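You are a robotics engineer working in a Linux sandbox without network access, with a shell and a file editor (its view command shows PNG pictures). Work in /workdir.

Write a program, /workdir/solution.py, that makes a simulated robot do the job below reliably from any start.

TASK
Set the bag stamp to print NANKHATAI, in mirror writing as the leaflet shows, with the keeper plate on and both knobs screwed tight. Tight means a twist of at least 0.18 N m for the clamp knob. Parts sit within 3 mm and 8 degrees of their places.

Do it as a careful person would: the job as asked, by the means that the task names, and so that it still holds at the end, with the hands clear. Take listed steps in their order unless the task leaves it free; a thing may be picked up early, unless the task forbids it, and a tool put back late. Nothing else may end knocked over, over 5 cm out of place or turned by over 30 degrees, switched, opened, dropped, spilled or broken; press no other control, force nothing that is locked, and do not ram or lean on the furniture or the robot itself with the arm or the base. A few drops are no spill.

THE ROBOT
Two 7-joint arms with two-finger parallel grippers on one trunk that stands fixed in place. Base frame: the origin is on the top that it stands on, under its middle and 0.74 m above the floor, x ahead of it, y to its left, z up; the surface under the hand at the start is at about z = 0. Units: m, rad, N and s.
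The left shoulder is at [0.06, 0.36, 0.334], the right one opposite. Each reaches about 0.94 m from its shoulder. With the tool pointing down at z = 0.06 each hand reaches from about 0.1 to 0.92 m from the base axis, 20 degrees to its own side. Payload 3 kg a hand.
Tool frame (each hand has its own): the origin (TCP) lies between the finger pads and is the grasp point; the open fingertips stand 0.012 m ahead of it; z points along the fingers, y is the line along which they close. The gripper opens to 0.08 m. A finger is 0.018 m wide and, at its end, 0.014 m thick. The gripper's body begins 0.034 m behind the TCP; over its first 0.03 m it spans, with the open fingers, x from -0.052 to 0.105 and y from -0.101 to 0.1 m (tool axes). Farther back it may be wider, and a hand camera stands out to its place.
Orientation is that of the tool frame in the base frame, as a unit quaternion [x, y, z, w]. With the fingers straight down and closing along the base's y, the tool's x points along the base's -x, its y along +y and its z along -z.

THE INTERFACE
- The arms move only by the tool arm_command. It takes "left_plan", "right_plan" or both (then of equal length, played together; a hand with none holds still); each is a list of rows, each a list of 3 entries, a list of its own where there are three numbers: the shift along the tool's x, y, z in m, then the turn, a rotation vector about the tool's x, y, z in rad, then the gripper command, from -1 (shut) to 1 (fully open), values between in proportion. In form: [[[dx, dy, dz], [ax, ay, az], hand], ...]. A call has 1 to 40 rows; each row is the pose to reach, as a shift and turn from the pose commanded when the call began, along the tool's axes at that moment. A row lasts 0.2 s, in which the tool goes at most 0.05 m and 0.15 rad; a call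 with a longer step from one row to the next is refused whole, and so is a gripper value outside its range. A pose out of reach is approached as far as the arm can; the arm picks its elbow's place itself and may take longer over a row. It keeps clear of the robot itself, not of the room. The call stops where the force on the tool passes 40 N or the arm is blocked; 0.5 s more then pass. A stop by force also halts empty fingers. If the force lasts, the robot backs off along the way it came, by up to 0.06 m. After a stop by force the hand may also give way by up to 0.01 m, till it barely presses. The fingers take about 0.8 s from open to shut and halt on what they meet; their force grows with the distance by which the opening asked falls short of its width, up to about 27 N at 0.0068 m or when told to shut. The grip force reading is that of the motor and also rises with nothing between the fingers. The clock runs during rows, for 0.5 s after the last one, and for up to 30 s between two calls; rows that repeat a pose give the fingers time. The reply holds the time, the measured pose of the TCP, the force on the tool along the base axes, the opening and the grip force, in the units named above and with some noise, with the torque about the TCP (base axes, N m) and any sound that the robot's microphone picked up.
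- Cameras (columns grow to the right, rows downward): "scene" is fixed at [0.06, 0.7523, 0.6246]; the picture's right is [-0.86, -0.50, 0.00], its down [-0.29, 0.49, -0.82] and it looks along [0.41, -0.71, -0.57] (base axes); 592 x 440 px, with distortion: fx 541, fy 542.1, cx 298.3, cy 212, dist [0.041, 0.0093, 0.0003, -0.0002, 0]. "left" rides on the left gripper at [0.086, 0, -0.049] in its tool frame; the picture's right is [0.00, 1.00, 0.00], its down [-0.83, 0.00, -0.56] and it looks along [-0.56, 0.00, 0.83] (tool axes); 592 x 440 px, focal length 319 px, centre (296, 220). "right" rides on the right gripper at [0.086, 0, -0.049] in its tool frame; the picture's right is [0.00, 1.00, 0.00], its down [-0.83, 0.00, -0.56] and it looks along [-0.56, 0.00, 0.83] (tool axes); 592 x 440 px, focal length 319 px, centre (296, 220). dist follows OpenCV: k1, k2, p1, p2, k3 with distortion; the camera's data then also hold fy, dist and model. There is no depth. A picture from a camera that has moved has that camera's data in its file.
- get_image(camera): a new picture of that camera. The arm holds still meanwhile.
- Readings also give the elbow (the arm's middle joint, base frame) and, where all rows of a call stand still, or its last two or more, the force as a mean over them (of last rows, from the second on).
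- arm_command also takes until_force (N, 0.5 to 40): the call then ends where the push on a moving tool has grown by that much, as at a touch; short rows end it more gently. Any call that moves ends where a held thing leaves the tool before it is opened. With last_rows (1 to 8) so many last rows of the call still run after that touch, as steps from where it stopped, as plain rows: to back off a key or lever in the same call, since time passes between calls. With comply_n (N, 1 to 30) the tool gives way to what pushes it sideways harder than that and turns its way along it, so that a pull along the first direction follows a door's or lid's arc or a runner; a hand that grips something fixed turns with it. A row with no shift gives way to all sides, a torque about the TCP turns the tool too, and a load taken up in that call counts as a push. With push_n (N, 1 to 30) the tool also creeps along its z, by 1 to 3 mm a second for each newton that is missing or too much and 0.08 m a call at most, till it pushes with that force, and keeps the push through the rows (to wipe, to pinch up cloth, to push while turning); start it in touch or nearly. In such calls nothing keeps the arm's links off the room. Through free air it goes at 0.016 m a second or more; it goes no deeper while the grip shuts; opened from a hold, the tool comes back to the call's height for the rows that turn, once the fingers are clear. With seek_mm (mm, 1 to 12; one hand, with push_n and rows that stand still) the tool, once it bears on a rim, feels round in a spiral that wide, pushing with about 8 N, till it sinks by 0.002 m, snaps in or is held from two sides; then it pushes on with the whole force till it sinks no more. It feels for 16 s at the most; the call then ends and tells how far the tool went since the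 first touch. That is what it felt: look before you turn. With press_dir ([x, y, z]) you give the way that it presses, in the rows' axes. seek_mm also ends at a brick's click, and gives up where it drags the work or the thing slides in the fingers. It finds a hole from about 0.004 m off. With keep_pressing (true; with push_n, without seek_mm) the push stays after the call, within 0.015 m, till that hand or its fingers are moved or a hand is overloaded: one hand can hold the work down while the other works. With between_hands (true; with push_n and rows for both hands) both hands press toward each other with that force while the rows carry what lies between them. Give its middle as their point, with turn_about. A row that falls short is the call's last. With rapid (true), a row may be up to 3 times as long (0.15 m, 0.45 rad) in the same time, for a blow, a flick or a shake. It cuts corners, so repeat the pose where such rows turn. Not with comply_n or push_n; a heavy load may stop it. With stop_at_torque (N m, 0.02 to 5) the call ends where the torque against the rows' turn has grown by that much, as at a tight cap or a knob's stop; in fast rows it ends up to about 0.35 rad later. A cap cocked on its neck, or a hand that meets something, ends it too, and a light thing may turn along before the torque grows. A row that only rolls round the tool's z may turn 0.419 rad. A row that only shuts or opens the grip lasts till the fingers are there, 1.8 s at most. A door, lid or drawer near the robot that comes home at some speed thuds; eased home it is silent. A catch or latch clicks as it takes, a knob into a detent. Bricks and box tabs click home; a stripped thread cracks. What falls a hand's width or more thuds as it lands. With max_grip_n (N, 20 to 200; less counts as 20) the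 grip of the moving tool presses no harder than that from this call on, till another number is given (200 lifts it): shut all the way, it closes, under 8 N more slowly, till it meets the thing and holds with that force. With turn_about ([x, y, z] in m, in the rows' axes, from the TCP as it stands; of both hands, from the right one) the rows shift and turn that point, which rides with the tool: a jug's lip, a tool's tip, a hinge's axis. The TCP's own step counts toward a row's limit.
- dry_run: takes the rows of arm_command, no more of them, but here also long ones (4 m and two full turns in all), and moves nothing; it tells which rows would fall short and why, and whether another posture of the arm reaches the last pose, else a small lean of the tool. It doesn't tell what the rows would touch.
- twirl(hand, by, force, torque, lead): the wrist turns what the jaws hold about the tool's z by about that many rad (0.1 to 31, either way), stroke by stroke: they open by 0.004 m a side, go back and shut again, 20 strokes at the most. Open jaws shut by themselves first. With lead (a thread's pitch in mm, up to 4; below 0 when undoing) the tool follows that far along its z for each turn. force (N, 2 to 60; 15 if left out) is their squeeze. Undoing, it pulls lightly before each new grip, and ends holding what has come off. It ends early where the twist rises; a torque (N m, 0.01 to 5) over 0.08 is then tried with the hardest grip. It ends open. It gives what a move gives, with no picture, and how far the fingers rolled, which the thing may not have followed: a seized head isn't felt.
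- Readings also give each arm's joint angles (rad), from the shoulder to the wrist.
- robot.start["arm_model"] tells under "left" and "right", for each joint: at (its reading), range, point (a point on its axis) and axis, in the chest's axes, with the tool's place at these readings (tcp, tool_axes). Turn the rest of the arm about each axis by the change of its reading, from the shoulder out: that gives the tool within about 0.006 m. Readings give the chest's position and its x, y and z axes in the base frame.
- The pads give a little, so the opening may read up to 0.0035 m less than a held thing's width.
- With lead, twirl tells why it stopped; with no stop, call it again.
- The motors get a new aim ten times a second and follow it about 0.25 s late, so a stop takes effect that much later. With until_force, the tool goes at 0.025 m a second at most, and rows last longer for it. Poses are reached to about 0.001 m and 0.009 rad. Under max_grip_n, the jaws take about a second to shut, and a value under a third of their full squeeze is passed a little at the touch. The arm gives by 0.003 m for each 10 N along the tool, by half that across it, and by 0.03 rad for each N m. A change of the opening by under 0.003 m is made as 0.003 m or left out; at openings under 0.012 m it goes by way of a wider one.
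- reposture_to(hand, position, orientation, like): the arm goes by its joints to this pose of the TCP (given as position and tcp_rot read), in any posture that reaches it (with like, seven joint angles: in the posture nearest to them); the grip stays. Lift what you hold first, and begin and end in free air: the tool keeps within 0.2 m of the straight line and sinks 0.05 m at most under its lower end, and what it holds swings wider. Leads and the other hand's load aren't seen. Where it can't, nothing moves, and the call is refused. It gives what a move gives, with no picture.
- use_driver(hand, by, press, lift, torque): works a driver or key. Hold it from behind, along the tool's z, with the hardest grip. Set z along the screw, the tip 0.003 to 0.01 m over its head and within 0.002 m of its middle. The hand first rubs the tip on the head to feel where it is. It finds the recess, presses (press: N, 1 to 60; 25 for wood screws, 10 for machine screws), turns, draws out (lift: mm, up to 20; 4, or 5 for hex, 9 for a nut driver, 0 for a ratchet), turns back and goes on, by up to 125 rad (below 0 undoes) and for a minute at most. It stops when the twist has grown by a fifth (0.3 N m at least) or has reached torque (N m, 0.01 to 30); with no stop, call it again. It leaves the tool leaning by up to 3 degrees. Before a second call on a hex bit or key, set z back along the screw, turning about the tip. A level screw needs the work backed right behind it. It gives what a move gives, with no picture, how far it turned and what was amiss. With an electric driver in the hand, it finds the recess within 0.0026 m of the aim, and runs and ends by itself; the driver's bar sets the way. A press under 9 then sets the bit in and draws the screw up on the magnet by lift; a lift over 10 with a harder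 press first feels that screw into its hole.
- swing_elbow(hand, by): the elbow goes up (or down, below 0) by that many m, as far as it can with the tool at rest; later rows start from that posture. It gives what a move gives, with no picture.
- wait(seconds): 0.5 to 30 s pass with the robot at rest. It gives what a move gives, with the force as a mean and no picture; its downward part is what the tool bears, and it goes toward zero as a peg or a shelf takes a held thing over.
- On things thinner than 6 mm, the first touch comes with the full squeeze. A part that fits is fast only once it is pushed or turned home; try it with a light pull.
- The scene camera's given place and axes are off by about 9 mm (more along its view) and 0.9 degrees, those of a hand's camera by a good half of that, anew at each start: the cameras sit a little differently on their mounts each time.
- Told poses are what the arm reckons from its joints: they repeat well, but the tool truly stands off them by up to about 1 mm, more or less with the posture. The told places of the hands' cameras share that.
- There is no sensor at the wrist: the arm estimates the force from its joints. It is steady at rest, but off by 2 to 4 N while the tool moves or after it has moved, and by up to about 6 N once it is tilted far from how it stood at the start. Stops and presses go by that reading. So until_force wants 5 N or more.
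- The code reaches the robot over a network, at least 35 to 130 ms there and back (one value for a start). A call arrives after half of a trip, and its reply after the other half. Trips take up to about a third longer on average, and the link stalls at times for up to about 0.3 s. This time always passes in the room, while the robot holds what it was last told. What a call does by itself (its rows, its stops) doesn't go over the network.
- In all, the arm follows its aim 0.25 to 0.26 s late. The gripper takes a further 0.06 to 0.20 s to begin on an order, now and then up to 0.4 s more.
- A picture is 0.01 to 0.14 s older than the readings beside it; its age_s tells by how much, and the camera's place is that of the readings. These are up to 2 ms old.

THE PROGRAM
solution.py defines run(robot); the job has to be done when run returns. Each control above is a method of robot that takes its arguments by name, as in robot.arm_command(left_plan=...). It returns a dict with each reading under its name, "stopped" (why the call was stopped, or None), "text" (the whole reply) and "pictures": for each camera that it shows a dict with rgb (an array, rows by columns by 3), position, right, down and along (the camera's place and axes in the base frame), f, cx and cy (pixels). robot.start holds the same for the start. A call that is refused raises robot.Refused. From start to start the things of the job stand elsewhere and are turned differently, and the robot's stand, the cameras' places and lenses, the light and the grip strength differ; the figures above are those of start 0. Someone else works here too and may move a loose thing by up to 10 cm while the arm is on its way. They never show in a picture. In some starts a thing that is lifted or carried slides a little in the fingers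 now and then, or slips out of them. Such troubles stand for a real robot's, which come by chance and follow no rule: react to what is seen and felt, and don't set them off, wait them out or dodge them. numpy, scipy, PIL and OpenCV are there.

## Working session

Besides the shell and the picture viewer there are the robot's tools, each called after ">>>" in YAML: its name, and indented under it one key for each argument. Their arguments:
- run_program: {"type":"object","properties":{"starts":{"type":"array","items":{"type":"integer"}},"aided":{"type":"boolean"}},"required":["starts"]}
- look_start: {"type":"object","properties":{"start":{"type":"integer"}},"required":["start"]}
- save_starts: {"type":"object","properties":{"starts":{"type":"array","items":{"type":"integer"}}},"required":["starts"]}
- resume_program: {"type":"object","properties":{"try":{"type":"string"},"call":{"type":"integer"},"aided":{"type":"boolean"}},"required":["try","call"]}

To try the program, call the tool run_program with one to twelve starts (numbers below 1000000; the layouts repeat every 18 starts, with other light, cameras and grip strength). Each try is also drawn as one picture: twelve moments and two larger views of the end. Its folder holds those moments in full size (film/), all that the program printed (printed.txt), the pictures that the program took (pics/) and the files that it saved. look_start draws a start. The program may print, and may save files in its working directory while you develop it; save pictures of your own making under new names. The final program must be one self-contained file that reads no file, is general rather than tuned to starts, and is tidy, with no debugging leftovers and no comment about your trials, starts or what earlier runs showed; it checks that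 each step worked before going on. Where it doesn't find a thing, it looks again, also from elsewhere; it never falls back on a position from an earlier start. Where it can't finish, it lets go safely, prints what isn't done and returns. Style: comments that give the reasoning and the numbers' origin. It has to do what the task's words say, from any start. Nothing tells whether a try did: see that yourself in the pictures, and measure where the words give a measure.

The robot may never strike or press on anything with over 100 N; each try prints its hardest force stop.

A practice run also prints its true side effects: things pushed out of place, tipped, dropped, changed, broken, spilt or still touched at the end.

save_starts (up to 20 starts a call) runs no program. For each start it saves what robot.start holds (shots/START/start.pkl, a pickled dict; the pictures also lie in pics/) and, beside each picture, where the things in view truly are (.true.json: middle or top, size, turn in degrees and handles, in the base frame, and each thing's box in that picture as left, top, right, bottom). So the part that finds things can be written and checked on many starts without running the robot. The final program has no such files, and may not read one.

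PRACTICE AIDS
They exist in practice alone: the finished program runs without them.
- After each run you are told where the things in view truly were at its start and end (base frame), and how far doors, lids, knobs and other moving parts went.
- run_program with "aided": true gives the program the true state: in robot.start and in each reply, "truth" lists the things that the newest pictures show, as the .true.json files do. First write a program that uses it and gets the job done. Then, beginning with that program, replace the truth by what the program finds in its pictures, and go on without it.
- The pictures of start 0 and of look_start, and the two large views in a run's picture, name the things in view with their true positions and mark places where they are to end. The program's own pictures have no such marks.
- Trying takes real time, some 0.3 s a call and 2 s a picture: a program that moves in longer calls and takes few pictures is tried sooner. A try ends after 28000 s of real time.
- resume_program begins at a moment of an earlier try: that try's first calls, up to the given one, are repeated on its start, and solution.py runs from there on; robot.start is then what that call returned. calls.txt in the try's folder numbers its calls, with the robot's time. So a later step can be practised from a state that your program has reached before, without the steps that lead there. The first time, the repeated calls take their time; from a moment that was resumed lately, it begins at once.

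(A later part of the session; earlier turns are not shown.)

```bash
cd /workdir; cat runs/019_start3/log.txt | cut -c1-190
```

```text
[0 0s] TRUTH [('stamp', [0.304, -0.136, 0.017], 8.0), ('clamp', [0.19, -0.151, 0.028], -97.0)] rel 255.0
[1 537s] open long roll 0.004 tq -0.080 -0.250 0.240 F [-2.1  0.2  0.2] pos [-0.1 -0.1 -0.1] w 34.6 0.0
[2 542s] open long roll 0.004 tq -0.090 -0.260 0.260 F [-2.1  0.2  0.2] pos [-0.1  0.  -0.1] w 34.6 0.1
[3 546s] open long roll 0.004 tq -0.110 -0.280 0.240 F [-2.   0.2  0.1] pos [-0.1 -0.1 -0.1] w 34.6 0.1
[4 551s] open long roll 0.004 tq -0.100 -0.260 0.250 F [-2.   0.1  0.2] pos [-0.1 -0.1 -0.1] w 34.6 0.0
[4 551s] time: 550.6
left_position: [0.3399, 0.5199, 0.42]
left_tcp_rot: [-0.245, 0.969, -0.001, -0.001]
left_wrist_force: [-0.9, -1.0, 1.8]
left_mean force: [-0.86, -1.0, 1.76]
left_ft_torque: [0.21, -0.05, 0.1]
left_grip_width: 0.0802
left_gripper_force: 0.0
left_joint angles: [-0.476, -0.761, -0.033, 2.524, -0.021, 1.379, -0.002]
left_elbow: [-0.0823, 0.29, 0.6201]
right_position: [0.1894, -0.1517, 0.0359]
right_tcp_rot: [0.985, 0.175, 0.002, 0.001]
right_wrist_force: [-2.0, 0.1, 0.2]
right_mean force: [-2.05, 0.19, 0.17]
right_ft_torque: [-0.1, -0.26, 0.25]
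right_grip_width: 0.0346
right_gripper_force: 0.0
right_joint angles: [1.29, 0.314, -0.543, 2.773, -2.112, -0.182, -0.604]
right_elbow: [0.1472, -0.214, 0.6128]
chest position: [-0.0001, 0.0001, 0.3341]
chest axes: [[1.0, 0.0, 0.0], [0.0, 1.0, 0.0], [0.0, 0.0, 1.0]]
[7 555s] pushed roll 0.006 tq -0.200 -0.450 0.250 F [-4.3  2.  15.2] pos [-0.2 -0.1 -0.2] w 25.1 36.5
[8 558s] limit 0.3 None [-0.03, -0.01, 0.0] [ 4.7  2.4 10.5]
[9 561s] turned roll 1.396 tq 0.000 -0.040 0.010 F [4.6 2.5 8.2] pos [ 0.5  0.1 -1.8] w 25.1 36.6
[9 561s] TRUTH [('stamp', [0.304, -0.137, 0.017], 8.0), ('clamp', [0.19, -0.153, 0.028], -174.0)] rel 178.0
[11 565s] TRUTH [('stamp', [0.304, -0.137, 0.017], 8.0), ('clamp', [0.19, -0.153, 0.028], -175.0)] rel 177.0
[14 570s] pushed roll -0.004 tq 0.010 -0.370 0.100 F [-1.8  1.3  5.5] pos [-1.1  0.  -0.4] w 24.3 37.1
[15 573s] STOPPED arm_command stopped in row 10 (right hand): the force on the tool passed its limit at 43 N (the readings are from after the stop); the commanded pose is now the measured on
[15 573s] limit 0.3 stopped in row 10 (right hand): the force on the tool passed its limit at 43 N (the readings are from after the stop); the commanded pose is now the measured one [-0.29, 
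[16 575s] turned roll 0.865 tq -0.300 -0.180 0.090 F [ 1.  -1.8 13.2] pos [-0.6 -0.2 -1.8] w 24.3 36.9
[16 575s] TRUTH [('stamp', [0.304, -0.137, 0.017], 8.0), ('clamp', [0.19, -0.153, 0.028], 136.0)] rel 128.0
[18 579s] TRUTH [('stamp', [0.304, -0.137, 0.017], 8.0), ('clamp', [0.19, -0.153, 0.028], 136.0)] rel 128.0
[21 583s] pushed roll 0.004 tq 0.000 -0.340 0.060 F [-1.7 -0.7  5.9] pos [-0.2  0.6  0. ] w 25.1 37.0
[22 586s] STOPPED arm_command stopped in row 5 (right hand): the torque grew by the amount asked; the commanded pose is now the measured one
[22 586s] limit 0.3 stopped in row 5 (right hand): the torque grew by the amount asked; the commanded pose is now the measured one [0.09, -0.17, 0.07] [-0.4  0.2  1.3]
[23 588s] turned roll 0.424 tq -0.160 -0.370 0.270 F [-3.3  1.3 -0.1] pos [ 0.5  0.8 -0.9] w 25.1 37.7
[23 588s] TRUTH [('stamp', [0.304, -0.136, 0.017], 7.0), ('clamp', [0.19, -0.151, 0.028], 111.0)] rel 104.0
[25 591s] TRUTH [('stamp', [0.304, -0.136, 0.017], 7.0), ('clamp', [0.19, -0.151, 0.028], 111.0)] rel 104.0
[28 595s] pushed roll 0.000 tq -0.100 -0.230 0.170 F [-0.1  1.6 15.1] pos [-0.8 -0.1 -0.2] w 25.1 36.9
[29 597s] STOPPED arm_command stopped in row 3 (right hand): the torque grew by the amount asked; the commanded pose is now the measured one
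[29 597s] limit 0.3 stopped in row 3 (right hand): the torque grew by the amount asked; the commanded pose is now the measured one [-0.13, -0.36, 0.19] [-1.3  0.2  0.8]
[30 599s] turned roll 0.145 tq 0.010 -0.170 0.200 F [-0.9 -0.2  0. ] pos [-0.6  0.5 -0.4] w 25.1 36.8
[30 599s] TRUTH [('stamp', [0.305, -0.136, 0.017], 7.0), ('clamp', [0.191, -0.151, 0.028], 103.0)] rel 96.0
[32 601s] TRUTH [('stamp', [0.305, -0.135, 0.017], 7.0), ('clamp', [0.191, -0.15, 0.028], 103.0)] rel 96.0
[35 606s] pushed roll -0.008 tq -0.210 -0.310 0.300 F [-2.9  3.3 19.7] pos [-0.1  0.6  0. ] w 24.7 36.9
[36 608s] STOPPED arm_command stopped in row 8 (right hand): the force on the tool passed its limit at 46 N (the readings are from after the stop); the commanded pose is now the measured one
[36 608s] limit 0.3 stopped in row 8 (right hand): the force on the tool passed its limit at 46 N (the readings are from after the stop); the commanded pose is now the measured one [-0.47, -
[37 611s] turned roll 0.621 tq -0.560 -0.090 0.200 F [-0.4  4.7 15.2] pos [ 0.2  0.7 -1.7] w 24.7 37.5
[37 611s] TRUTH [('stamp', [0.304, -0.137, 0.017], 7.0), ('clamp', [0.19, -0.151, 0.028], 84.0)] rel 77.0
[39 614s] TRUTH [('stamp', [0.303, -0.139, 0.017], 8.0), ('clamp', [0.189, -0.155, 0.028], 85.0)] rel 77.0
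[42 618s] pushed roll 0.002 tq -0.200 -0.040 0.260 F [-2.3  0.5 10.9] pos [-0.1  0.7 -0.3] w 25.1 36.9
[43 619s] STOPPED arm_command stopped in row 4 (right hand): the force on the tool passed its limit at 40 N (the readings are from after the stop); the commanded pose is now the measured one
[43 619s] limit 0.3 stopped in row 4 (right hand): the force on the tool passed its limit at 40 N (the readings are from after the stop); the commanded pose is now the measured one [-0.36, -
[44 622s] turned roll 0.188 tq 0.310 0.060 -0.050 F [ 1.3 -1.2  3.8] pos [-0.4 -0.3 -1.6] w 24.3 36.8
[44 622s] TRUTH [('stamp', [0.302, -0.138, 0.017], 7.0), ('clamp', [0.188, -0.152, 0.028], 84.0)] rel 77.0
[46 624s] TRUTH [('stamp', [0.302, -0.138, 0.017], 7.0), ('clamp', [0.188, -0.153, 0.028], 84.0)] rel 77.0
[49 629s] pushed roll 0.002 tq -0.340 -0.020 0.080 F [ 1.7  0.8 18.4] pos [ 0.4  0.4 -0.4] w 25.1 37.3
[50 630s] STOPPED arm_command stopped in row 3 (right hand): the torque grew by the amount asked; the commanded pose is now the measured one
[50 630s] limit 0.4 stopped in row 3 (right hand): the torque grew by the amount asked; the commanded pose is now the measured one [-0.1, -0.29, -0.06] [-1.1  0.1  2.1]
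[51 633s] turned roll 0.210 tq -0.020 -0.580 0.130 F [-4.1  0.2  1.3] pos [ 0.   0.1 -1.5] w 24.3 36.3
[51 633s] TRUTH [('stamp', [0.302, -0.137, 0.017], 7.0), ('clamp', [0.188, -0.152, 0.028], 84.0)] rel 77.0
[53 636s] TRUTH [('stamp', [0.302, -0.137, 0.017], 7.0), ('clamp', [0.188, -0.152, 0.028], 84.0)] rel 77.0
[56 640s] pushed roll -0.002 tq -0.100 -0.250 -0.020 F [ 0.6  1.7 20. ] pos [-0.2  0.   0.2] w 25.1 36.9
[57 642s] STOPPED arm_command stopped in row 3 (right hand): the torque grew by the amount asked; the commanded pose is now the measured one
[57 642s] limit 0.4 stopped in row 3 (right hand): the torque grew by the amount asked; the commanded pose is now the measured one [0.0, -0.01, -0.06] [-1.5 -1.1  1.6]
[58 644s] turned roll 0.188 tq -0.080 0.030 0.110 F [-1.6 -0.4  0.5] pos [ 0.  -0.4 -1. ] w 24.3 36.8
[58 644s] TRUTH [('stamp', [0.302, -0.137, 0.017], 8.0), ('clamp', [0.188, -0.152, 0.028], 85.0)] rel 77.0
[60 647s] TRUTH [('stamp', [0.302, -0.137, 0.017], 8.0), ('clamp', [0.188, -0.153, 0.028], 85.0)] rel 77.0
[63 651s] pushed roll -0.006 tq 0.050 -0.250 0.190 F [ 0.2 -1.3 26.8] pos [-0.4  0.  -1.3] w 25.1 37.1
[64 652s] STOPPED arm_command stopped in row 5 (right hand): the force on the tool passed its limit at 41 N (the readings are from after the stop); the commanded pose is now the measured one
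[64 652s] limit 0.55 stopped in row 5 (right hand): the force on the tool passed its limit at 41 N (the readings are from after the stop); the commanded pose is now the measured one [-0.11, 
[65 655s] turned roll 0.266 tq -0.640 -0.280 0.190 F [-2.8 -6.  17.1] pos [-0.2 -1.1 -1.8] w 24.7 37.4
[65 655s] TRUTH [('stamp', [0.302, -0.142, 0.017], 6.0), ('clamp', [0.187, -0.153, 0.028], 82.0)] rel 76.0
[67 657s] TRUTH [('stamp', [0.302, -0.142, 0.017], 6.0), ('clamp', [0.187, -0.153, 0.028], 82.0)] rel 76.0
[70 662s] pushed roll 0.002 tq -0.030 -0.120 0.090 F [-1.3 -0.5 10.7] pos [ 0.2  1.  -0.5] w 25.1 37.4
[71 663s] STOPPED arm_command stopped in row 3 (right hand): the force on the tool passed its limit at 40 N (the readings are from after the stop); the commanded pose is now the measured one
[71 663s] limit 0.55 stopped in row 3 (right hand): the force on the tool passed its limit at 40 N (the readings are from after the stop); the commanded pose is now the measured one [-0.47, 
[72 666s] turned roll 0.186 tq -0.380 0.020 0.040 F [ 0.7  2.9 17.7] pos [ 0.2  0.3 -1.8] w 24.7 37.1
[72 666s] TRUTH [('stamp', [0.302, -0.141, 0.017], 5.0), ('clamp', [0.187, -0.152, 0.028], 82.0)] rel 77.0
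[74 668s] TRUTH [('stamp', [0.302, -0.141, 0.017], 5.0), ('clamp', [0.187, -0.152, 0.028], 82.0)] rel 77.0
[76 672s] STOPPED arm_command stopped in row 6 (right hand): the force on the tool passed its limit at 69 N (the readings are from after the stop); the commanded pose is now the measured one
[77 673s] pushed roll 0.002 tq -0.160 -0.090 -0.240 F [ 0.3 -0.2  0.3] pos [ 0.3  1.2 -0.2] w 25.1 37.6
[78 674s] STOPPED arm_command stopped in row 3 (right hand): the force on the tool passed its limit at 64 N (the readings are from after the stop); the commanded pose is now the measured one
[78 674s] limit 0.8 stopped in row 3 (right hand): the force on the tool passed its limit at 64 N (the readings are from after the stop); the commanded pose is now the measured one [-0.08, -
[79 676s] turned roll 0.079 tq -0.080 -0.270 0.130 F [-1.1 -0.4 -3.6] pos [0.9 2.5 0.5] w 25.1 36.4
[79 676s] TRUTH [('stamp', [0.302, -0.14, 0.018], 5.0), ('clamp', [0.187, -0.15, 0.03], 82.0)] rel 77.0
[80 678s] SHORT (np.float64(0.0034885527085024848), np.float64(0.010375702104002337)) [ 1.41  0.31 -0.69  2.85 -1.83 -0.2  -0.85] ['time: 677.6', 'left_grip_width: 0.0802', 'left_gripper_for
[81 679s] TRUTH [('stamp', [0.302, -0.14, 0.017], 5.0), ('clamp', [0.187, -0.15, 0.028], 82.0)] rel 77.0
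[83 682s] STOPPED arm_command stopped in row 7 (right hand): the force on the tool passed its limit at 40 N (the readings are from after the stop); the commanded pose is now the measured one
[84 683s] pushed roll -0.006 tq -0.280 -0.310 0.030 F [-1.4 -0.4  5.1] pos [ 0.1 -0.2 -1.7] w 25.1 36.9
[85 684s] STOPPED arm_command stopped in row 2 (right hand): the force on the tool passed its limit at 40 N (the readings are from after the stop); the commanded pose is now the measured one
[85 684s] limit 0.8 stopped in row 2 (right hand): the force on the tool passed its limit at 40 N (the readings are from after the stop); the commanded pose is now the measured one [-0.25, -
[86 686s] turned roll 0.020 tq -0.200 -0.200 0.120 F [-0.2  1.2 10.9] pos [ 0.2 -0.7 -1.7] w 25.1 36.8
[86 686s] TRUTH [('stamp', [0.302, -0.142, 0.017], 6.0), ('clamp', [0.188, -0.153, 0.028], 82.0)] rel 76.0
[88 689s] TRUTH [('stamp', [0.302, -0.142, 0.017], 6.0), ('clamp', [0.188, -0.153, 0.028], 82.0)] rel 76.0
```

```bash
cd /workdir; cat build.sh; wc -l dev/p*.py; cat dev/p1_motion.py
```

```text
## Physics (run 006)
Insert with truth works (until_force 6, step 2mm); after a force stop "the commanded pose now lies on the row's line, as far along as the tool got". Grip widths read: block y 18.4-18.7, plate 41.5, knob 24.8-25.2.
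Start 0 has slips (block slid 3.5mm, plate 2mm). Knob: touches thread with its bottom at z=28, seated z=22; pitch 1mm, ~38 rad; twirl(by=20,torque=.25,lead=1) does ~17 rad in 60 s; stopped='the twist at the wrist rose to the torque asked for'; ends open (39mm). Holder heavy: did not turn at .25 Nm, drifted 3mm. Holder sides reflect wood.
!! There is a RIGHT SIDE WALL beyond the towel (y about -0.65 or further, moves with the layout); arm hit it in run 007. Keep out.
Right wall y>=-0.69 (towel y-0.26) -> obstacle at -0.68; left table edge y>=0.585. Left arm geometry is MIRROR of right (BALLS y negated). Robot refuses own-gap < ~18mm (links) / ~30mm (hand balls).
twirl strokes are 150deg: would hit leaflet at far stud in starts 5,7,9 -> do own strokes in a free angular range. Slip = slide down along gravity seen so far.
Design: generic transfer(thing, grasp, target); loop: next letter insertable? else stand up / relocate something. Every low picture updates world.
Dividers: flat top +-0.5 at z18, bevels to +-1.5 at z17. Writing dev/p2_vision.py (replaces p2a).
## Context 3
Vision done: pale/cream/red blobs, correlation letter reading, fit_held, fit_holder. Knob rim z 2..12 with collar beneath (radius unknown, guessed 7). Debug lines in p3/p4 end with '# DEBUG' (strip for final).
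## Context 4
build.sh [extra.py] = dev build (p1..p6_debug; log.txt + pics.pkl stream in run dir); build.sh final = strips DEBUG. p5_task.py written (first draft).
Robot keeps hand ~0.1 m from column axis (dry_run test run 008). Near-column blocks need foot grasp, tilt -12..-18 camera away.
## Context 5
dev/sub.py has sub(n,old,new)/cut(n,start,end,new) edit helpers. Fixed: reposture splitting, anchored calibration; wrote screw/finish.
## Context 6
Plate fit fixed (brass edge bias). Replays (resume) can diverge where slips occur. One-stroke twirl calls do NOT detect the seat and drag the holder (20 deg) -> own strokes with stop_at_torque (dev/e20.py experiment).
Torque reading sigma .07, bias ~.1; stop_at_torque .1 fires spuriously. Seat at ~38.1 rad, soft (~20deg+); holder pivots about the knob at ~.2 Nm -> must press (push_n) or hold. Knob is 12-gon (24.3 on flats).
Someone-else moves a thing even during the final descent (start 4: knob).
#!/bin/sh
cd /workdir
if [ "$1" = final ]; then cat dev/p1_motion.py dev/p2_vision.py dev/p3_scene.py dev/p4_plan.py dev/p5_task.py | grep -v '# DEBUG' > solution.py
else cat dev/p1_motion.py dev/p2_vision.py dev/p3_scene.py dev/p4_plan.py dev/p5_task.py dev/p6_debug.py $@ > solution.py; fi
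python3 -m py_compile solution.py
   515 dev/p1_motion.py
   556 dev/p2_old.py
   649 dev/p2_vision.py
   196 dev/p2a.py
   213 dev/p3_old.py
   346 dev/p3_scene.py
   231 dev/p4_old.py
   295 dev/p4_plan.py
   542 dev/p5_task.py
    68 dev/p6_debug.py
  3611 total
import itertools
from collections import defaultdict
from dataclasses import dataclass, field, replace

import cv2
import numpy as np
from scipy import ndimage
from scipy.spatial.transform import Rotation

MM = 1e-3
DEG = np.pi / 180


class Trouble(Exception):
    """A step did not work out; the caller looks again and retries, or gives up."""


# ----------------------------------------------------------------------------------------------
# Poses and boxes
# ----------------------------------------------------------------------------------------------

def rot(axis, angle):
    """Rotation matrices about the x (0), y (1) or z (2) axis, for one angle or an array."""
    angle = np.asarray(angle, float)
    i, j = (axis + 1) % 3, (axis + 2) % 3
    R = np.zeros(angle.shape + (3, 3))
    R[..., axis, axis] = 1
    R[..., i, i] = R[..., j, j] = np.cos(angle)
    R[..., j, i] = np.sin(angle)
    R[..., i, j] = -R[..., j, i]
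    return R


def pose(p=(0, 0, 0), R=np.eye(3)):
    """4 x 4 poses from positions and rotation matrices."""
    p, R = np.asarray(p, float), np.asarray(R, float)
    T = np.zeros(np.broadcast_shapes(p.shape[:-1], R.shape[:-2]) + (4, 4))
    T[..., :3, :3], T[..., :3, 3], T[..., 3, 3] = R, p, 1
    return T


def shift(x=0.0, y=0.0, z=0.0):
    return pose((x, y, z))


def spin(axis, angle):
    return pose(R=rot(axis, angle))


def flat(x, y, z, yaw):
    return pose((x, y, z), rot(2, yaw))


def twist(v):
    """The pose for six numbers: a shift and a rotation vector."""
    return pose(v[:3], cv2.Rodrigues(np.asarray(v[3:6], float))[0])


def rotvec(R):
    return Rotation.from_matrix(R[..., :3, :3]).as_rotvec()


def inv(T):
    return np.linalg.inv(T)


def carry(T, points):
    """Points given in the frame T, in the frame that T is given in."""
    return np.asarray(points, float) @ T[:3, :3].T + T[:3, 3]


def norm(v):
    return np.linalg.norm(v, axis=-1)


def apart(A, B):
    """Distance and angle between two poses."""
    return norm(A[:3, 3] - B[:3, 3]), norm(rotvec(inv(A) @ B))


def between(A, B, part):
    """The pose that part of the way from A to B."""
    return shift(*(B - A)[:3, 3] * part) @ A @ twist(np.r_[0, 0, 0, rotvec(inv(A) @ B) * part])


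def yaw_of(T):
    return np.arctan2(T[1, 0], T[0, 0])


def wrap(angle):
    return (angle + np.pi) % (2 * np.pi) - np.pi


DOWN = spin(1, np.pi)  # the tool with its fingers straight down, its camera nearest the robot


@dataclass
class Boxes:
    """A set of oriented boxes: the poses of their middles and their half sizes."""
    T: np.ndarray
    half: np.ndarray

    @staticmethod
    def mm(*spans):
        """Boxes from (x0, x1, y0, y1, z0, z1) in millimetres."""
        s = np.array(spans, float).reshape(-1, 3, 2) * MM
        return Boxes(pose(s.mean(2)), np.abs(s[..., 1] - s[..., 0]) / 2)

    def at(self, T):
        """The boxes carried to one pose, or copies of them at each of several."""
        moved = np.reshape(T, (-1, 1, 4, 4)) @ self.T
        return Boxes(moved.reshape(-1, 4, 4), np.tile(self.half, (len(moved), 1)))

    def __add__(self, other):
        return Boxes(np.concatenate([self.T, other.T]), np.concatenate([self.half, other.half]))

    def __getitem__(self, which):
        return Boxes(self.T[which], self.half[which])

    def grown(self, by):
        return Boxes(self.T, self.half + by)

    def near(self, point, within):
        return self[norm(np.maximum(np.abs(self.local(point)) - self.half, 0)) < within]

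    @property
    def corners(self):
        """The eight corners of each box: (boxes, 8, 3)."""
        own = self.half[:, None] * np.array(list(itertools.product((-1, 1), repeat=3)))
        return own @ self.T[:, :3, :3].swapaxes(1, 2) + self.T[:, None, :3, 3]

    def local(self, points):
        """Points in the axes of every box: (points, boxes, 3)."""
        R, c = self.T[:, :3, :3], self.T[:, :3, 3]
        return np.tensordot(points, R, ([-1], [1])) - np.einsum("bi,bij->bj", c, R)

    def distance(self, points):
        """From each point to the nearest box; below zero inside one."""
        d = np.abs(self.local(points)) - self.half
        return (norm(np.maximum(d, 0)) + np.minimum(d.max(-1), 0)).min(-1, initial=1.0)

    def gaps(self, other, enough=0.03):
        """From each box to the nearest of the others, by separating axes, up to `enough`."""
        out = np.full(len(self.T), enough)
        beyond = np.maximum(np.abs(other.local(self.T[:, :3, 3])) - other.half, 0)
        i, j = np.nonzero(norm(beyond) < norm(self.half)[:, None] + enough)
        A, B = self.T[i, :3, :3].swapaxes(1, 2), other.T[j, :3, :3].swapaxes(1, 2)
        crossed = np.cross(A[:, :, None], B[:, None]).reshape(-1, 9, 3)
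        axes = np.concatenate([A, B, crossed / np.maximum(norm(crossed), 1e-6)[..., None]], 1)
        reach = (np.abs(axes @ A.swapaxes(1, 2)) @ self.half[i, :, None]
                 + np.abs(axes @ B.swapaxes(1, 2)) @ other.half[j, :, None])
        gap = (np.abs(axes @ (self.T[i, :3, 3:] - other.T[j, :3, 3:])) - reach)[..., 0]
        np.minimum.at(out, i, np.where(norm(axes) > 0.5, gap, -1).max(1, initial=-1))
        return out

    def hide(self, eye, points):
        """Which points have a box between them and the eye."""
        a, b = self.local(eye[None]), self.local(points)
        d = np.where(np.abs(b - a) < 1e-9, 1e-9, b - a)
        t0, t1 = (-self.half - a) / d, (self.half - a) / d
        enter, leave = np.minimum(t0, t1).max(-1), np.maximum(t0, t1).min(-1)
        return ((enter < leave) & (leave > 0) & (enter < 1)).any(1)


NOTHING = Boxes(np.zeros((0, 4, 4)), np.zeros((0, 3)))
TABLE = Boxes.mm((-500, 1500, -1500, 1500, -200, 0))
CLUTTER = Boxes.mm((100, 1500, -1500, 1500, 0, 35))     # where a block may have been put unseen


# ----------------------------------------------------------------------------------------------
# The arms
# ----------------------------------------------------------------------------------------------

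# The hand in tool axes: the spans that the robot's description gives, split into palm, rear box,
# camera stalk and camera as one hand's camera shows the other hand.
PALM = (Boxes.mm((-22, 22, -102, 102, -64, -34), (-32, 32, -104, 104, -150, -64),
                 (-52, -20, -19, 19, -85, -46), (30, 95, -7, 7, -100, -66))
        + Boxes.mm((-15, 15, -15, 15, -15, 15)).at(shift(0.1, 0, -0.067) @ spin(1, -34 * DEG)))

# Links, from arm_model: shoulder to elbow, elbow to wrist and wrist to TCP, each in its own axes.
UPPER_ARM, FOREARM, WRIST = np.array([[0.0825, 0, 0.316], [-0.0825, 0, 0.384], [-0.088, 0, 0.207]])

# Balls that cover the right arm's links: the joint whose frame carries each, its middle and its
# radius in mm. The left arm is the mirror image.
BALLS = np.array([
    (0, -10, 0, -290, 85), (0, 0, 0, -200, 65), (0, 0, 0, -120, 68), (1, 0, -65, 0, 68),
    (1, 0, 65, 0, 68), (2, 0, 0, 100, 72), (2, 0, 0, 190, 66), (3, 45, 30, 270, 66),
    (4, 0, 52, 0, 62), (4, 0, -52, 0, 62), (4, -82, 0, 90, 66), (4, -82, 0, 170, 62),
    (5, 0, 60, -150, 48), (5, 0, 85, -80, 42), (5, 0, 75, 0, 58), (5, 0, 0, 0, 58),
    (7, 0, 0, -225, 58), (7, 0, 0, -175, 52), (7, 0, 0, -130, 50)], float)
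FIRST_FREE_BALL = 6   # the ones before it belong to the column, which stands on the table
HAND_BALLS = np.array([(0, y, z, 31) for y in (-75, -25, 25, 75) for z in (-60, -110)]
                      + [(100, 0, -67, 17), (-32, 0, -65, 22), (0, 0, 0, 15)], float) * MM


def fingers(opening):
    """The two fingers: a tip 18 mm wide and 15 mm thick, and a stem that bends outward."""
    h = opening / 2 / MM
    return Boxes.mm(*[(-x, x, s * (h + y0), s * (h + y1), z0, z1) for s in (-1, 1)
                      for x, y0, y1, z0, z1 in ((9, 0, 15, -10, 12), (10, 5, 21, -17, -10),
                                                (11, 10, 27, -34, -17))])


def hand_gap(poses, opening, obstacles, enough=0.03):
    """The least room round the hand at each pose."""
    hand = PALM + fingers(opening)
    return hand.at(np.array(poses)).gaps(obstacles, enough).reshape(-1, len(hand.T)).min(1)
< truncated lines 273-298 >
...1, 7)))
        joint = np.r_[BALLS[:, 0].astype(int), [7] * len(HAND_BALLS)]
        ball = np.vstack([BALLS[:, 1:] * MM, HAND_BALLS]) * [1, self.sign[0], 1, 1]
        middles = np.einsum("bnij,bj->nbi", F[joint, :, :3, :3], ball[:, :3])
        return middles + F[joint, :, :3, 3].swapaxes(0, 1), ball[:, 3]

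    def solve(self, T, count=150):
        """All postures that reach T: the last joint is stepped through, the rest follow from it."""
        u7 = np.linspace(self.low[6], self.high[6], count) * self.sign[6]
        R6 = T[:3, :3] @ rot(2, -u7)
        wrist = T[:3, 3] - R6 @ WRIST - self.shoulder
        bend = np.arctan2(UPPER_ARM[0], UPPER_ARM[2]) - np.arctan2(FOREARM[0], FOREARM[2])
        a, b = norm(UPPER_ARM), norm(FOREARM)
        out = []
        with np.errstate(invalid="ignore", divide="ignore"):
            u4 = bend + np.arccos((norm(wrist) ** 2 - a * a - b * b) / (2 * a * b))
            seen4 = rot(1, -u4) @ UPPER_ARM + FOREARM       # the wrist in the forearm's axes
            seen6 = np.einsum("nji,nj->ni", R6, wrist)      # and in those of the sixth link
            first = np.arcsin(-seen6[:, 1] / seen4[:, 0])
            for u5 in (first, wrap(np.pi - first)):
                u6 = (np.arctan2(seen4[:, 0] * np.cos(u5), seen4[:, 2])
                      - np.arctan2(seen6[:, 0], seen6[:, 2]))
                R3 = R6 @ rot(1, -u6) @ rot(2, -u5) @ rot(1, -u4)
                for s in (1, -1):
                    out.append(np.stack([np.arctan2(s * R3[:, 1, 2], s * R3[:, 0, 2]),
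                                         s * np.arccos(R3[:, 2, 2]),
                                         np.arctan2(s * R3[:, 2, 1], -s * R3[:, 2, 0]),
                                         u4, u5, wrap(u6), u7], 1))
            q = np.vstack(out) * self.sign
            return q[self.slack(q) > 0.04]

    def follow(self, q, A, B):
        """Takes postures from pose A to B by the least joint motion; tells which ones get there."""
        distance, angle = apart(A, B)
        count = int(max(distance / 0.04, angle / 0.3)) + 1
        for k in np.r_[np.arange(1, count + 1) / count, 1, 1]:
            F, T = self.frames(q), between(A, B, k)
            axes = np.stack([F[j + 1, :, :3, 2 - j % 2] * self.sign[j] for j in range(7)], 2)
            arms = (F[7, :, :3, 3] - F[1:, :, :3, 3]).transpose(1, 2, 0)
            J = np.concatenate([np.cross(axes, arms, axis=1), axes], 1)
            error = np.c_[T[:3, 3] - F[7, :, :3, 3], rotvec(T @ inv(F[7]))]
            Jt = J.swapaxes(1, 2)
            q = q + (Jt @ np.linalg.solve(J @ Jt + 1e-4 * np.eye(6), error[..., None]))[..., 0]
        return q, (norm(error) < 0.003) & (self.slack(q) > 0.02)

    def slack(self, q):
        """How far the tightest joint is from its end, in rad."""
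        return np.minimum(q - self.low, self.high - q).min(-1)


class Arm:
    """Plans and makes one arm's moves. `scene` gives what stands in the way."""

    def __init__(self, robot, name, scene):
        self.robot, self.name, self.scene = robot, name, scene
        self.chain = Chain(robot.start["arm_model"][name], robot.start["chest position"])
        self.other = None
        self.opening = 0.08     # as commanded
        self.load = NOTHING     # what the hand holds, in tool axes
        self.read(robot.start)
        self.aim = self.T       # as commanded: rows count from here

    def read(self, reply):
        get = lambda key: np.array(reply[f"{self.name}_{key}"], float)
        self.T = pose(get("position"), Rotation.from_quat(get("tcp_rot")).as_matrix())
        self.q, self.force = get("joint angles"), get("wrist_force")
        self.width = float(get("grip_width"))
        return reply

    # Planning

    def link_gap(self, q, obstacles):
        """The least room between the links and the obstacles, the other arm and the own column.

        The robot keeps a margin to itself and refuses postures within it: some 10 mm between these
        balls of the two arms, 18 mm between wrist and column and 30 mm between hand and column.
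        """
        middles, radii = self.chain.balls(q)
        free = slice(FIRST_FREE_BALL, len(BALLS))
        room = (obstacles.distance(middles[:, free]) - radii[free]).min(1)
        theirs, _ = self.other.chain.balls(self.other.q)
        across = (norm(middles[:, FIRST_FREE_BALL:, None] - theirs[0]) - radii
                  - np.where(np.arange(len(radii)) < 3, 0.03, 0.01))
        room = np.minimum(room, (across - radii[FIRST_FREE_BALL:, None]).min((1, 2)))
        wrist, column = slice(12, None), slice(0, FIRST_FREE_BALL + 1)
        own = norm(middles[:, wrist, None] - middles[:, None, column]) - radii[column]
        margins = np.where(np.arange(len(radii)) < len(BALLS), 0.018, 0.03)
        return np.minimum(room, (own - (radii + margins)[wrist, None]).min((1, 2)))

    def postures(self, poses, obstacles):
        """Postures for the first pose from which the others follow without a jump, with costs.

        The cost grows near a joint's end, near the stretched arm, near things and with the elbow
        low; the sum is taken at the worst of the poses.
        """
        start = q = self.chain.solve(poses[0])
        cost = np.zeros(len(q))
        for k, T in enumerate(poses):
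            if k and len(q):
                q, followed = self.chain.follow(q, poses[k - 1], T)
                start, q, cost = start[followed], q[followed], cost[followed]
            if not len(q):
                break
            room = self.link_gap(q, obstacles)
            here = (8 * np.maximum(0.35 - self.chain.slack(q), 0) + 3 * np.maximum(1.0 - q[:, 3], 0)
                    + 60 * np.maximum(0.035 - room, 0) + np.abs(q[:, [2, 4]]) @ [0.25, 0.5]
                    + 4 * np.maximum(0.5 - self.chain.frames(q)[4, :, 2, 3], 0))
            keep = room > 0.003
            start, q, cost = start[keep], q[keep], np.maximum(cost, here)[keep]
        return start, cost

    def effort(self, poses, obstacles):
        """The cost of the best posture for these poses; infinite if there is none."""
        return self.ranked(poses, obstacles)[1].min(initial=np.inf)

    def ranked(self, poses, obstacles):
        """The same postures, best first, counting also the way to them."""
        q, cost = self.postures(poses, obstacles)
        way = np.abs(q - self.q)
        cost = cost + (0.5 if len(self.load.T) else 0.25) * way[:, :6].sum(1) + 0.1 * way[:, 6]
        order = np.argsort(cost)
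        return q[order], cost[order]

    def path_room(self, q, obstacles):
        """Room at each posture of a path, for links, hand and load."""
        poses = self.chain.tool(q)
        room = np.minimum(self.link_gap(q, obstacles) + 0.01,
                          hand_gap(poses, max(self.opening, self.width), obstacles))
        if len(self.load.T):
            gaps = self.load.at(poses).gaps(obstacles)
            room = np.minimum(room, gaps.reshape(len(q), -1).min(1))
        return room

    def route(self, goal, obstacles, wander):
        """Postures to pass on the way to the goal, joined by straight moves of the joints; or None."""
        ends = np.array([self.q, goal])
        end_room, end_points = self.path_room(ends, obstacles), self.chain.tool(ends)[:, :3, 3]

        def free(a, b):
            # 20 mm of room are asked on the way, less only where an end itself has less.
            q = np.linspace(a, b, int(np.abs(b - a).max() / 0.03) + 2)
            away = norm(self.chain.tool(q)[:, None, :3, 3] - end_points)
            asked = np.minimum((end_room - 0.002 + 0.15 * away).min(1), 0.02)
            return (self.path_room(q, obstacles) >= asked).all()

        def moved(q, point):
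            T = self.chain.tool(q)
            (there,), (followed,) = self.chain.follow(q[None], T, pose(point, T[:3, :3]))
            return there if followed else q

        def shortened(path):
            k = next((k for k in range(len(path) - 1, 1, -1) if free(path[0], path[k])), 1)
            return path[k:k + 1] + (shortened(path[k:]) if k < len(path) - 1 else [])

        if free(self.q, goal):
            return [goal]
        # A straight move of the joints makes the tool sag, so the way is drawn up to a level line.
        for by, ahead in itertools.product((0.01, 0.05, 0.1, 0.17), (0, 0.06)):
            out = np.outer([0, 0.7, 1, 0.7, 0], [ahead, 0, 0]) + [0, 0, by]
            path = [self.q, *map(moved, np.linspace(*ends, 5), np.linspace(*end_points, 5) + out), goal]
            if all(map(free, path, path[1:])):
                return shortened(path)
        # Failing that, two trees of random postures grow from the ends until they meet.
        random = np.random.default_rng(0)
        trees = [[[end]] + [[end, up] for up in (moved(end, point + [0, 0, by]) for by in (0.05, 0.12))
                            if free(end, up)] for end, point in zip(ends, end_points)]
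        for attempt in range(300 if wander else 0):
            mine, theirs = trees[attempt % 2], trees[1 - attempt % 2]
            part = random.uniform()
            wish = self.q + part * (goal - self.q) + random.normal(0, 0.5, 7)
            wish = moved(np.clip(wish, self.chain.low + 0.1, self.chain.high - 0.1),
                         np.array([1 - part, part]) @ end_points + random.normal([0, 0, 0.1], 0.06))
            branch = min(mine, key=lambda path: norm(path[-1] - wish))
            if free(branch[-1], wish):
                mine.append(branch + [wish])
                meets = min(theirs, key=lambda path: norm(path[-1] - wish))
                if free(wish, meets[-1]):
                    return shortened((mine[-1] + meets[::-1])[::-1 if attempt % 2 else 1])
        return None

    # Moving

    def command(self, control, **arguments):
        try:
            return self.read(getattr(self.robot, control)(**arguments))
        except self.robot.Refused as refusal:
            raise Trouble(f"the {self.name} arm refuses {control}: {refusal}")

    def reposture(self, q):
        """Goes straight in the joints, in legs that keep near enough to a straight move of the tool
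        for reposture_to; with a load it also minds how the tool tilts."""
        poses = self.chain.tool(np.linspace(self.q, q, 13))
        direct = np.array([between(poses[0], poses[-1], part) for part in np.linspace(0, 1, 13)])
        if (norm((poses - direct)[:, :3, 3]).max() < 0.12
                and poses[:, 2, 3].min() > direct[:, 2, 3].min() - 0.03
                and (norm((poses - direct)[:, 2, :3]).max() < 10 * DEG or not len(self.load.T))):
            T = poses[-1]
            try:
                reply = self.command("reposture_to", hand=self.name, position=T[:3, 3].tolist(), like=q.tolist(),
                                     orientation=Rotation.from_matrix(T[:3, :3]).as_quat().tolist())
            except Trouble:
                if np.abs(q - self.q).max() < 0.3:
                    raise
            else:
                if self.arrive(T) and not reply["stopped"]:
                    return
                raise Trouble(f"the {self.name} arm was stopped on its way: {reply['stopped']}")
        self.reposture((self.q + q) / 2)
        self.reposture(q)

    def arrive(self, T):
        """Notes the commanded pose: T if the tool got there, else where the tool stands."""
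        distance, angle = apart(self.T, T)
        there = distance < 0.003 and angle < 0.03
        self.aim = T if there else self.T
        return there

    def go(self, poses):
        """Travels to the first pose, in a posture that also suits the others."""
        obstacles = self.scene.obstacles()
        found, goals = self.ranked(poses, obstacles)[0], []
        while len(found) and len(goals) < 3:
            goals.append(found[0])
            found = found[np.abs(found - found[0]).max(1) > 0.4]
        for wander in (False, True):
            for k, goal in enumerate(goals):
                path = goal is not None and self.route(goal, obstacles + CLUTTER, wander)
                if path:
                    log("route", k, wander, len(path)) if k or wander else 0  # DEBUG
                    goals[k] = None
                    for q in path:
                        self.reposture(q)
                    if len(poses) == 1 or self.reaches(poses[1:]):
                        return
        raise Trouble(f"the {self.name} arm finds no way to {poses[0][:3, 3].round(3)}")

    def rows(self, poses):
        hand = float(np.clip(self.opening / 0.04 - 1, -1, 1))
        steps = inv(self.aim) @ np.array(poses)
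        return [[S[:3, 3].tolist(), rotvec(S).tolist(), hand] for S in steps]

    def reaches(self, poses):
        """Whether the robot itself finds these poses in reach from where the arm stands."""
        reply = self.robot.dry_run(**{f"{self.name}_plan": self.rows(poses)})
        return "fall short" not in reply["text"]

    def move(self, *targets, step=0.025, turn=0.12, rest=0, **options):
        """Moves the tool in straight lines. Returns why the call was stopped, or None."""
        poses = [self.aim]
        for T in targets:
            A, (distance, angle) = poses[-1], apart(poses[-1], T)
            count = max(1, int(np.ceil(max(distance / step, angle / turn))))
            poses += [between(A, T, k / count) for k in range(1, count + 1)]
        poses = poses[1:] + poses[-1:] * rest
        for first in range(0, len(poses), 40):
            part = poses[first:first + 40]
            reply = self.command("arm_command", **{f"{self.name}_plan": self.rows(part)}, **options)
            if reply["stopped"]:
                self.aim = self.T
                return reply["stopped"]
            if not self.arrive(part[-1]):
                log("SHORT", apart(self.T, part[-1]), self.q, [l for l in reply["text"].split("\n") if ": [" not in l])  # DEBUG
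                return "fell short"
        return None

    def glide(self, *targets, **options):
        """A move through free air, which nothing should stop."""
        stopped = self.move(*targets, **options)
        if stopped:
            raise Trouble(f"the {self.name} arm stopped: {stopped}")

    def grip(self, opening, **options):
        """Sets the fingers and returns the width they come to."""
        self.opening = opening
        self.move(self.aim, **options)
        return self.width

    def twirl(self, by, torque, pitch):
        """Turns what is between the fingers and lets go. Tells whether the twist rose to the torque."""
        reply = self.command("twirl", hand=self.name, by=by, torque=torque, lead=pitch / MM)
        log("twirl", round(by, 2), reply.get("fingers rolled"), reply.get("strokes"), "turned %.2f" % rotvec(inv(self.aim) @ self.T)[2], (self.T - self.aim)[:3, 3] / MM, "w %.1f" % (self.width / MM), "q7 %.2f" % self.q[6], self.force)  # DEBUG
        self.aim, self.opening = self.T, self.width
        return "twist" in (reply["stopped"] or "")
```

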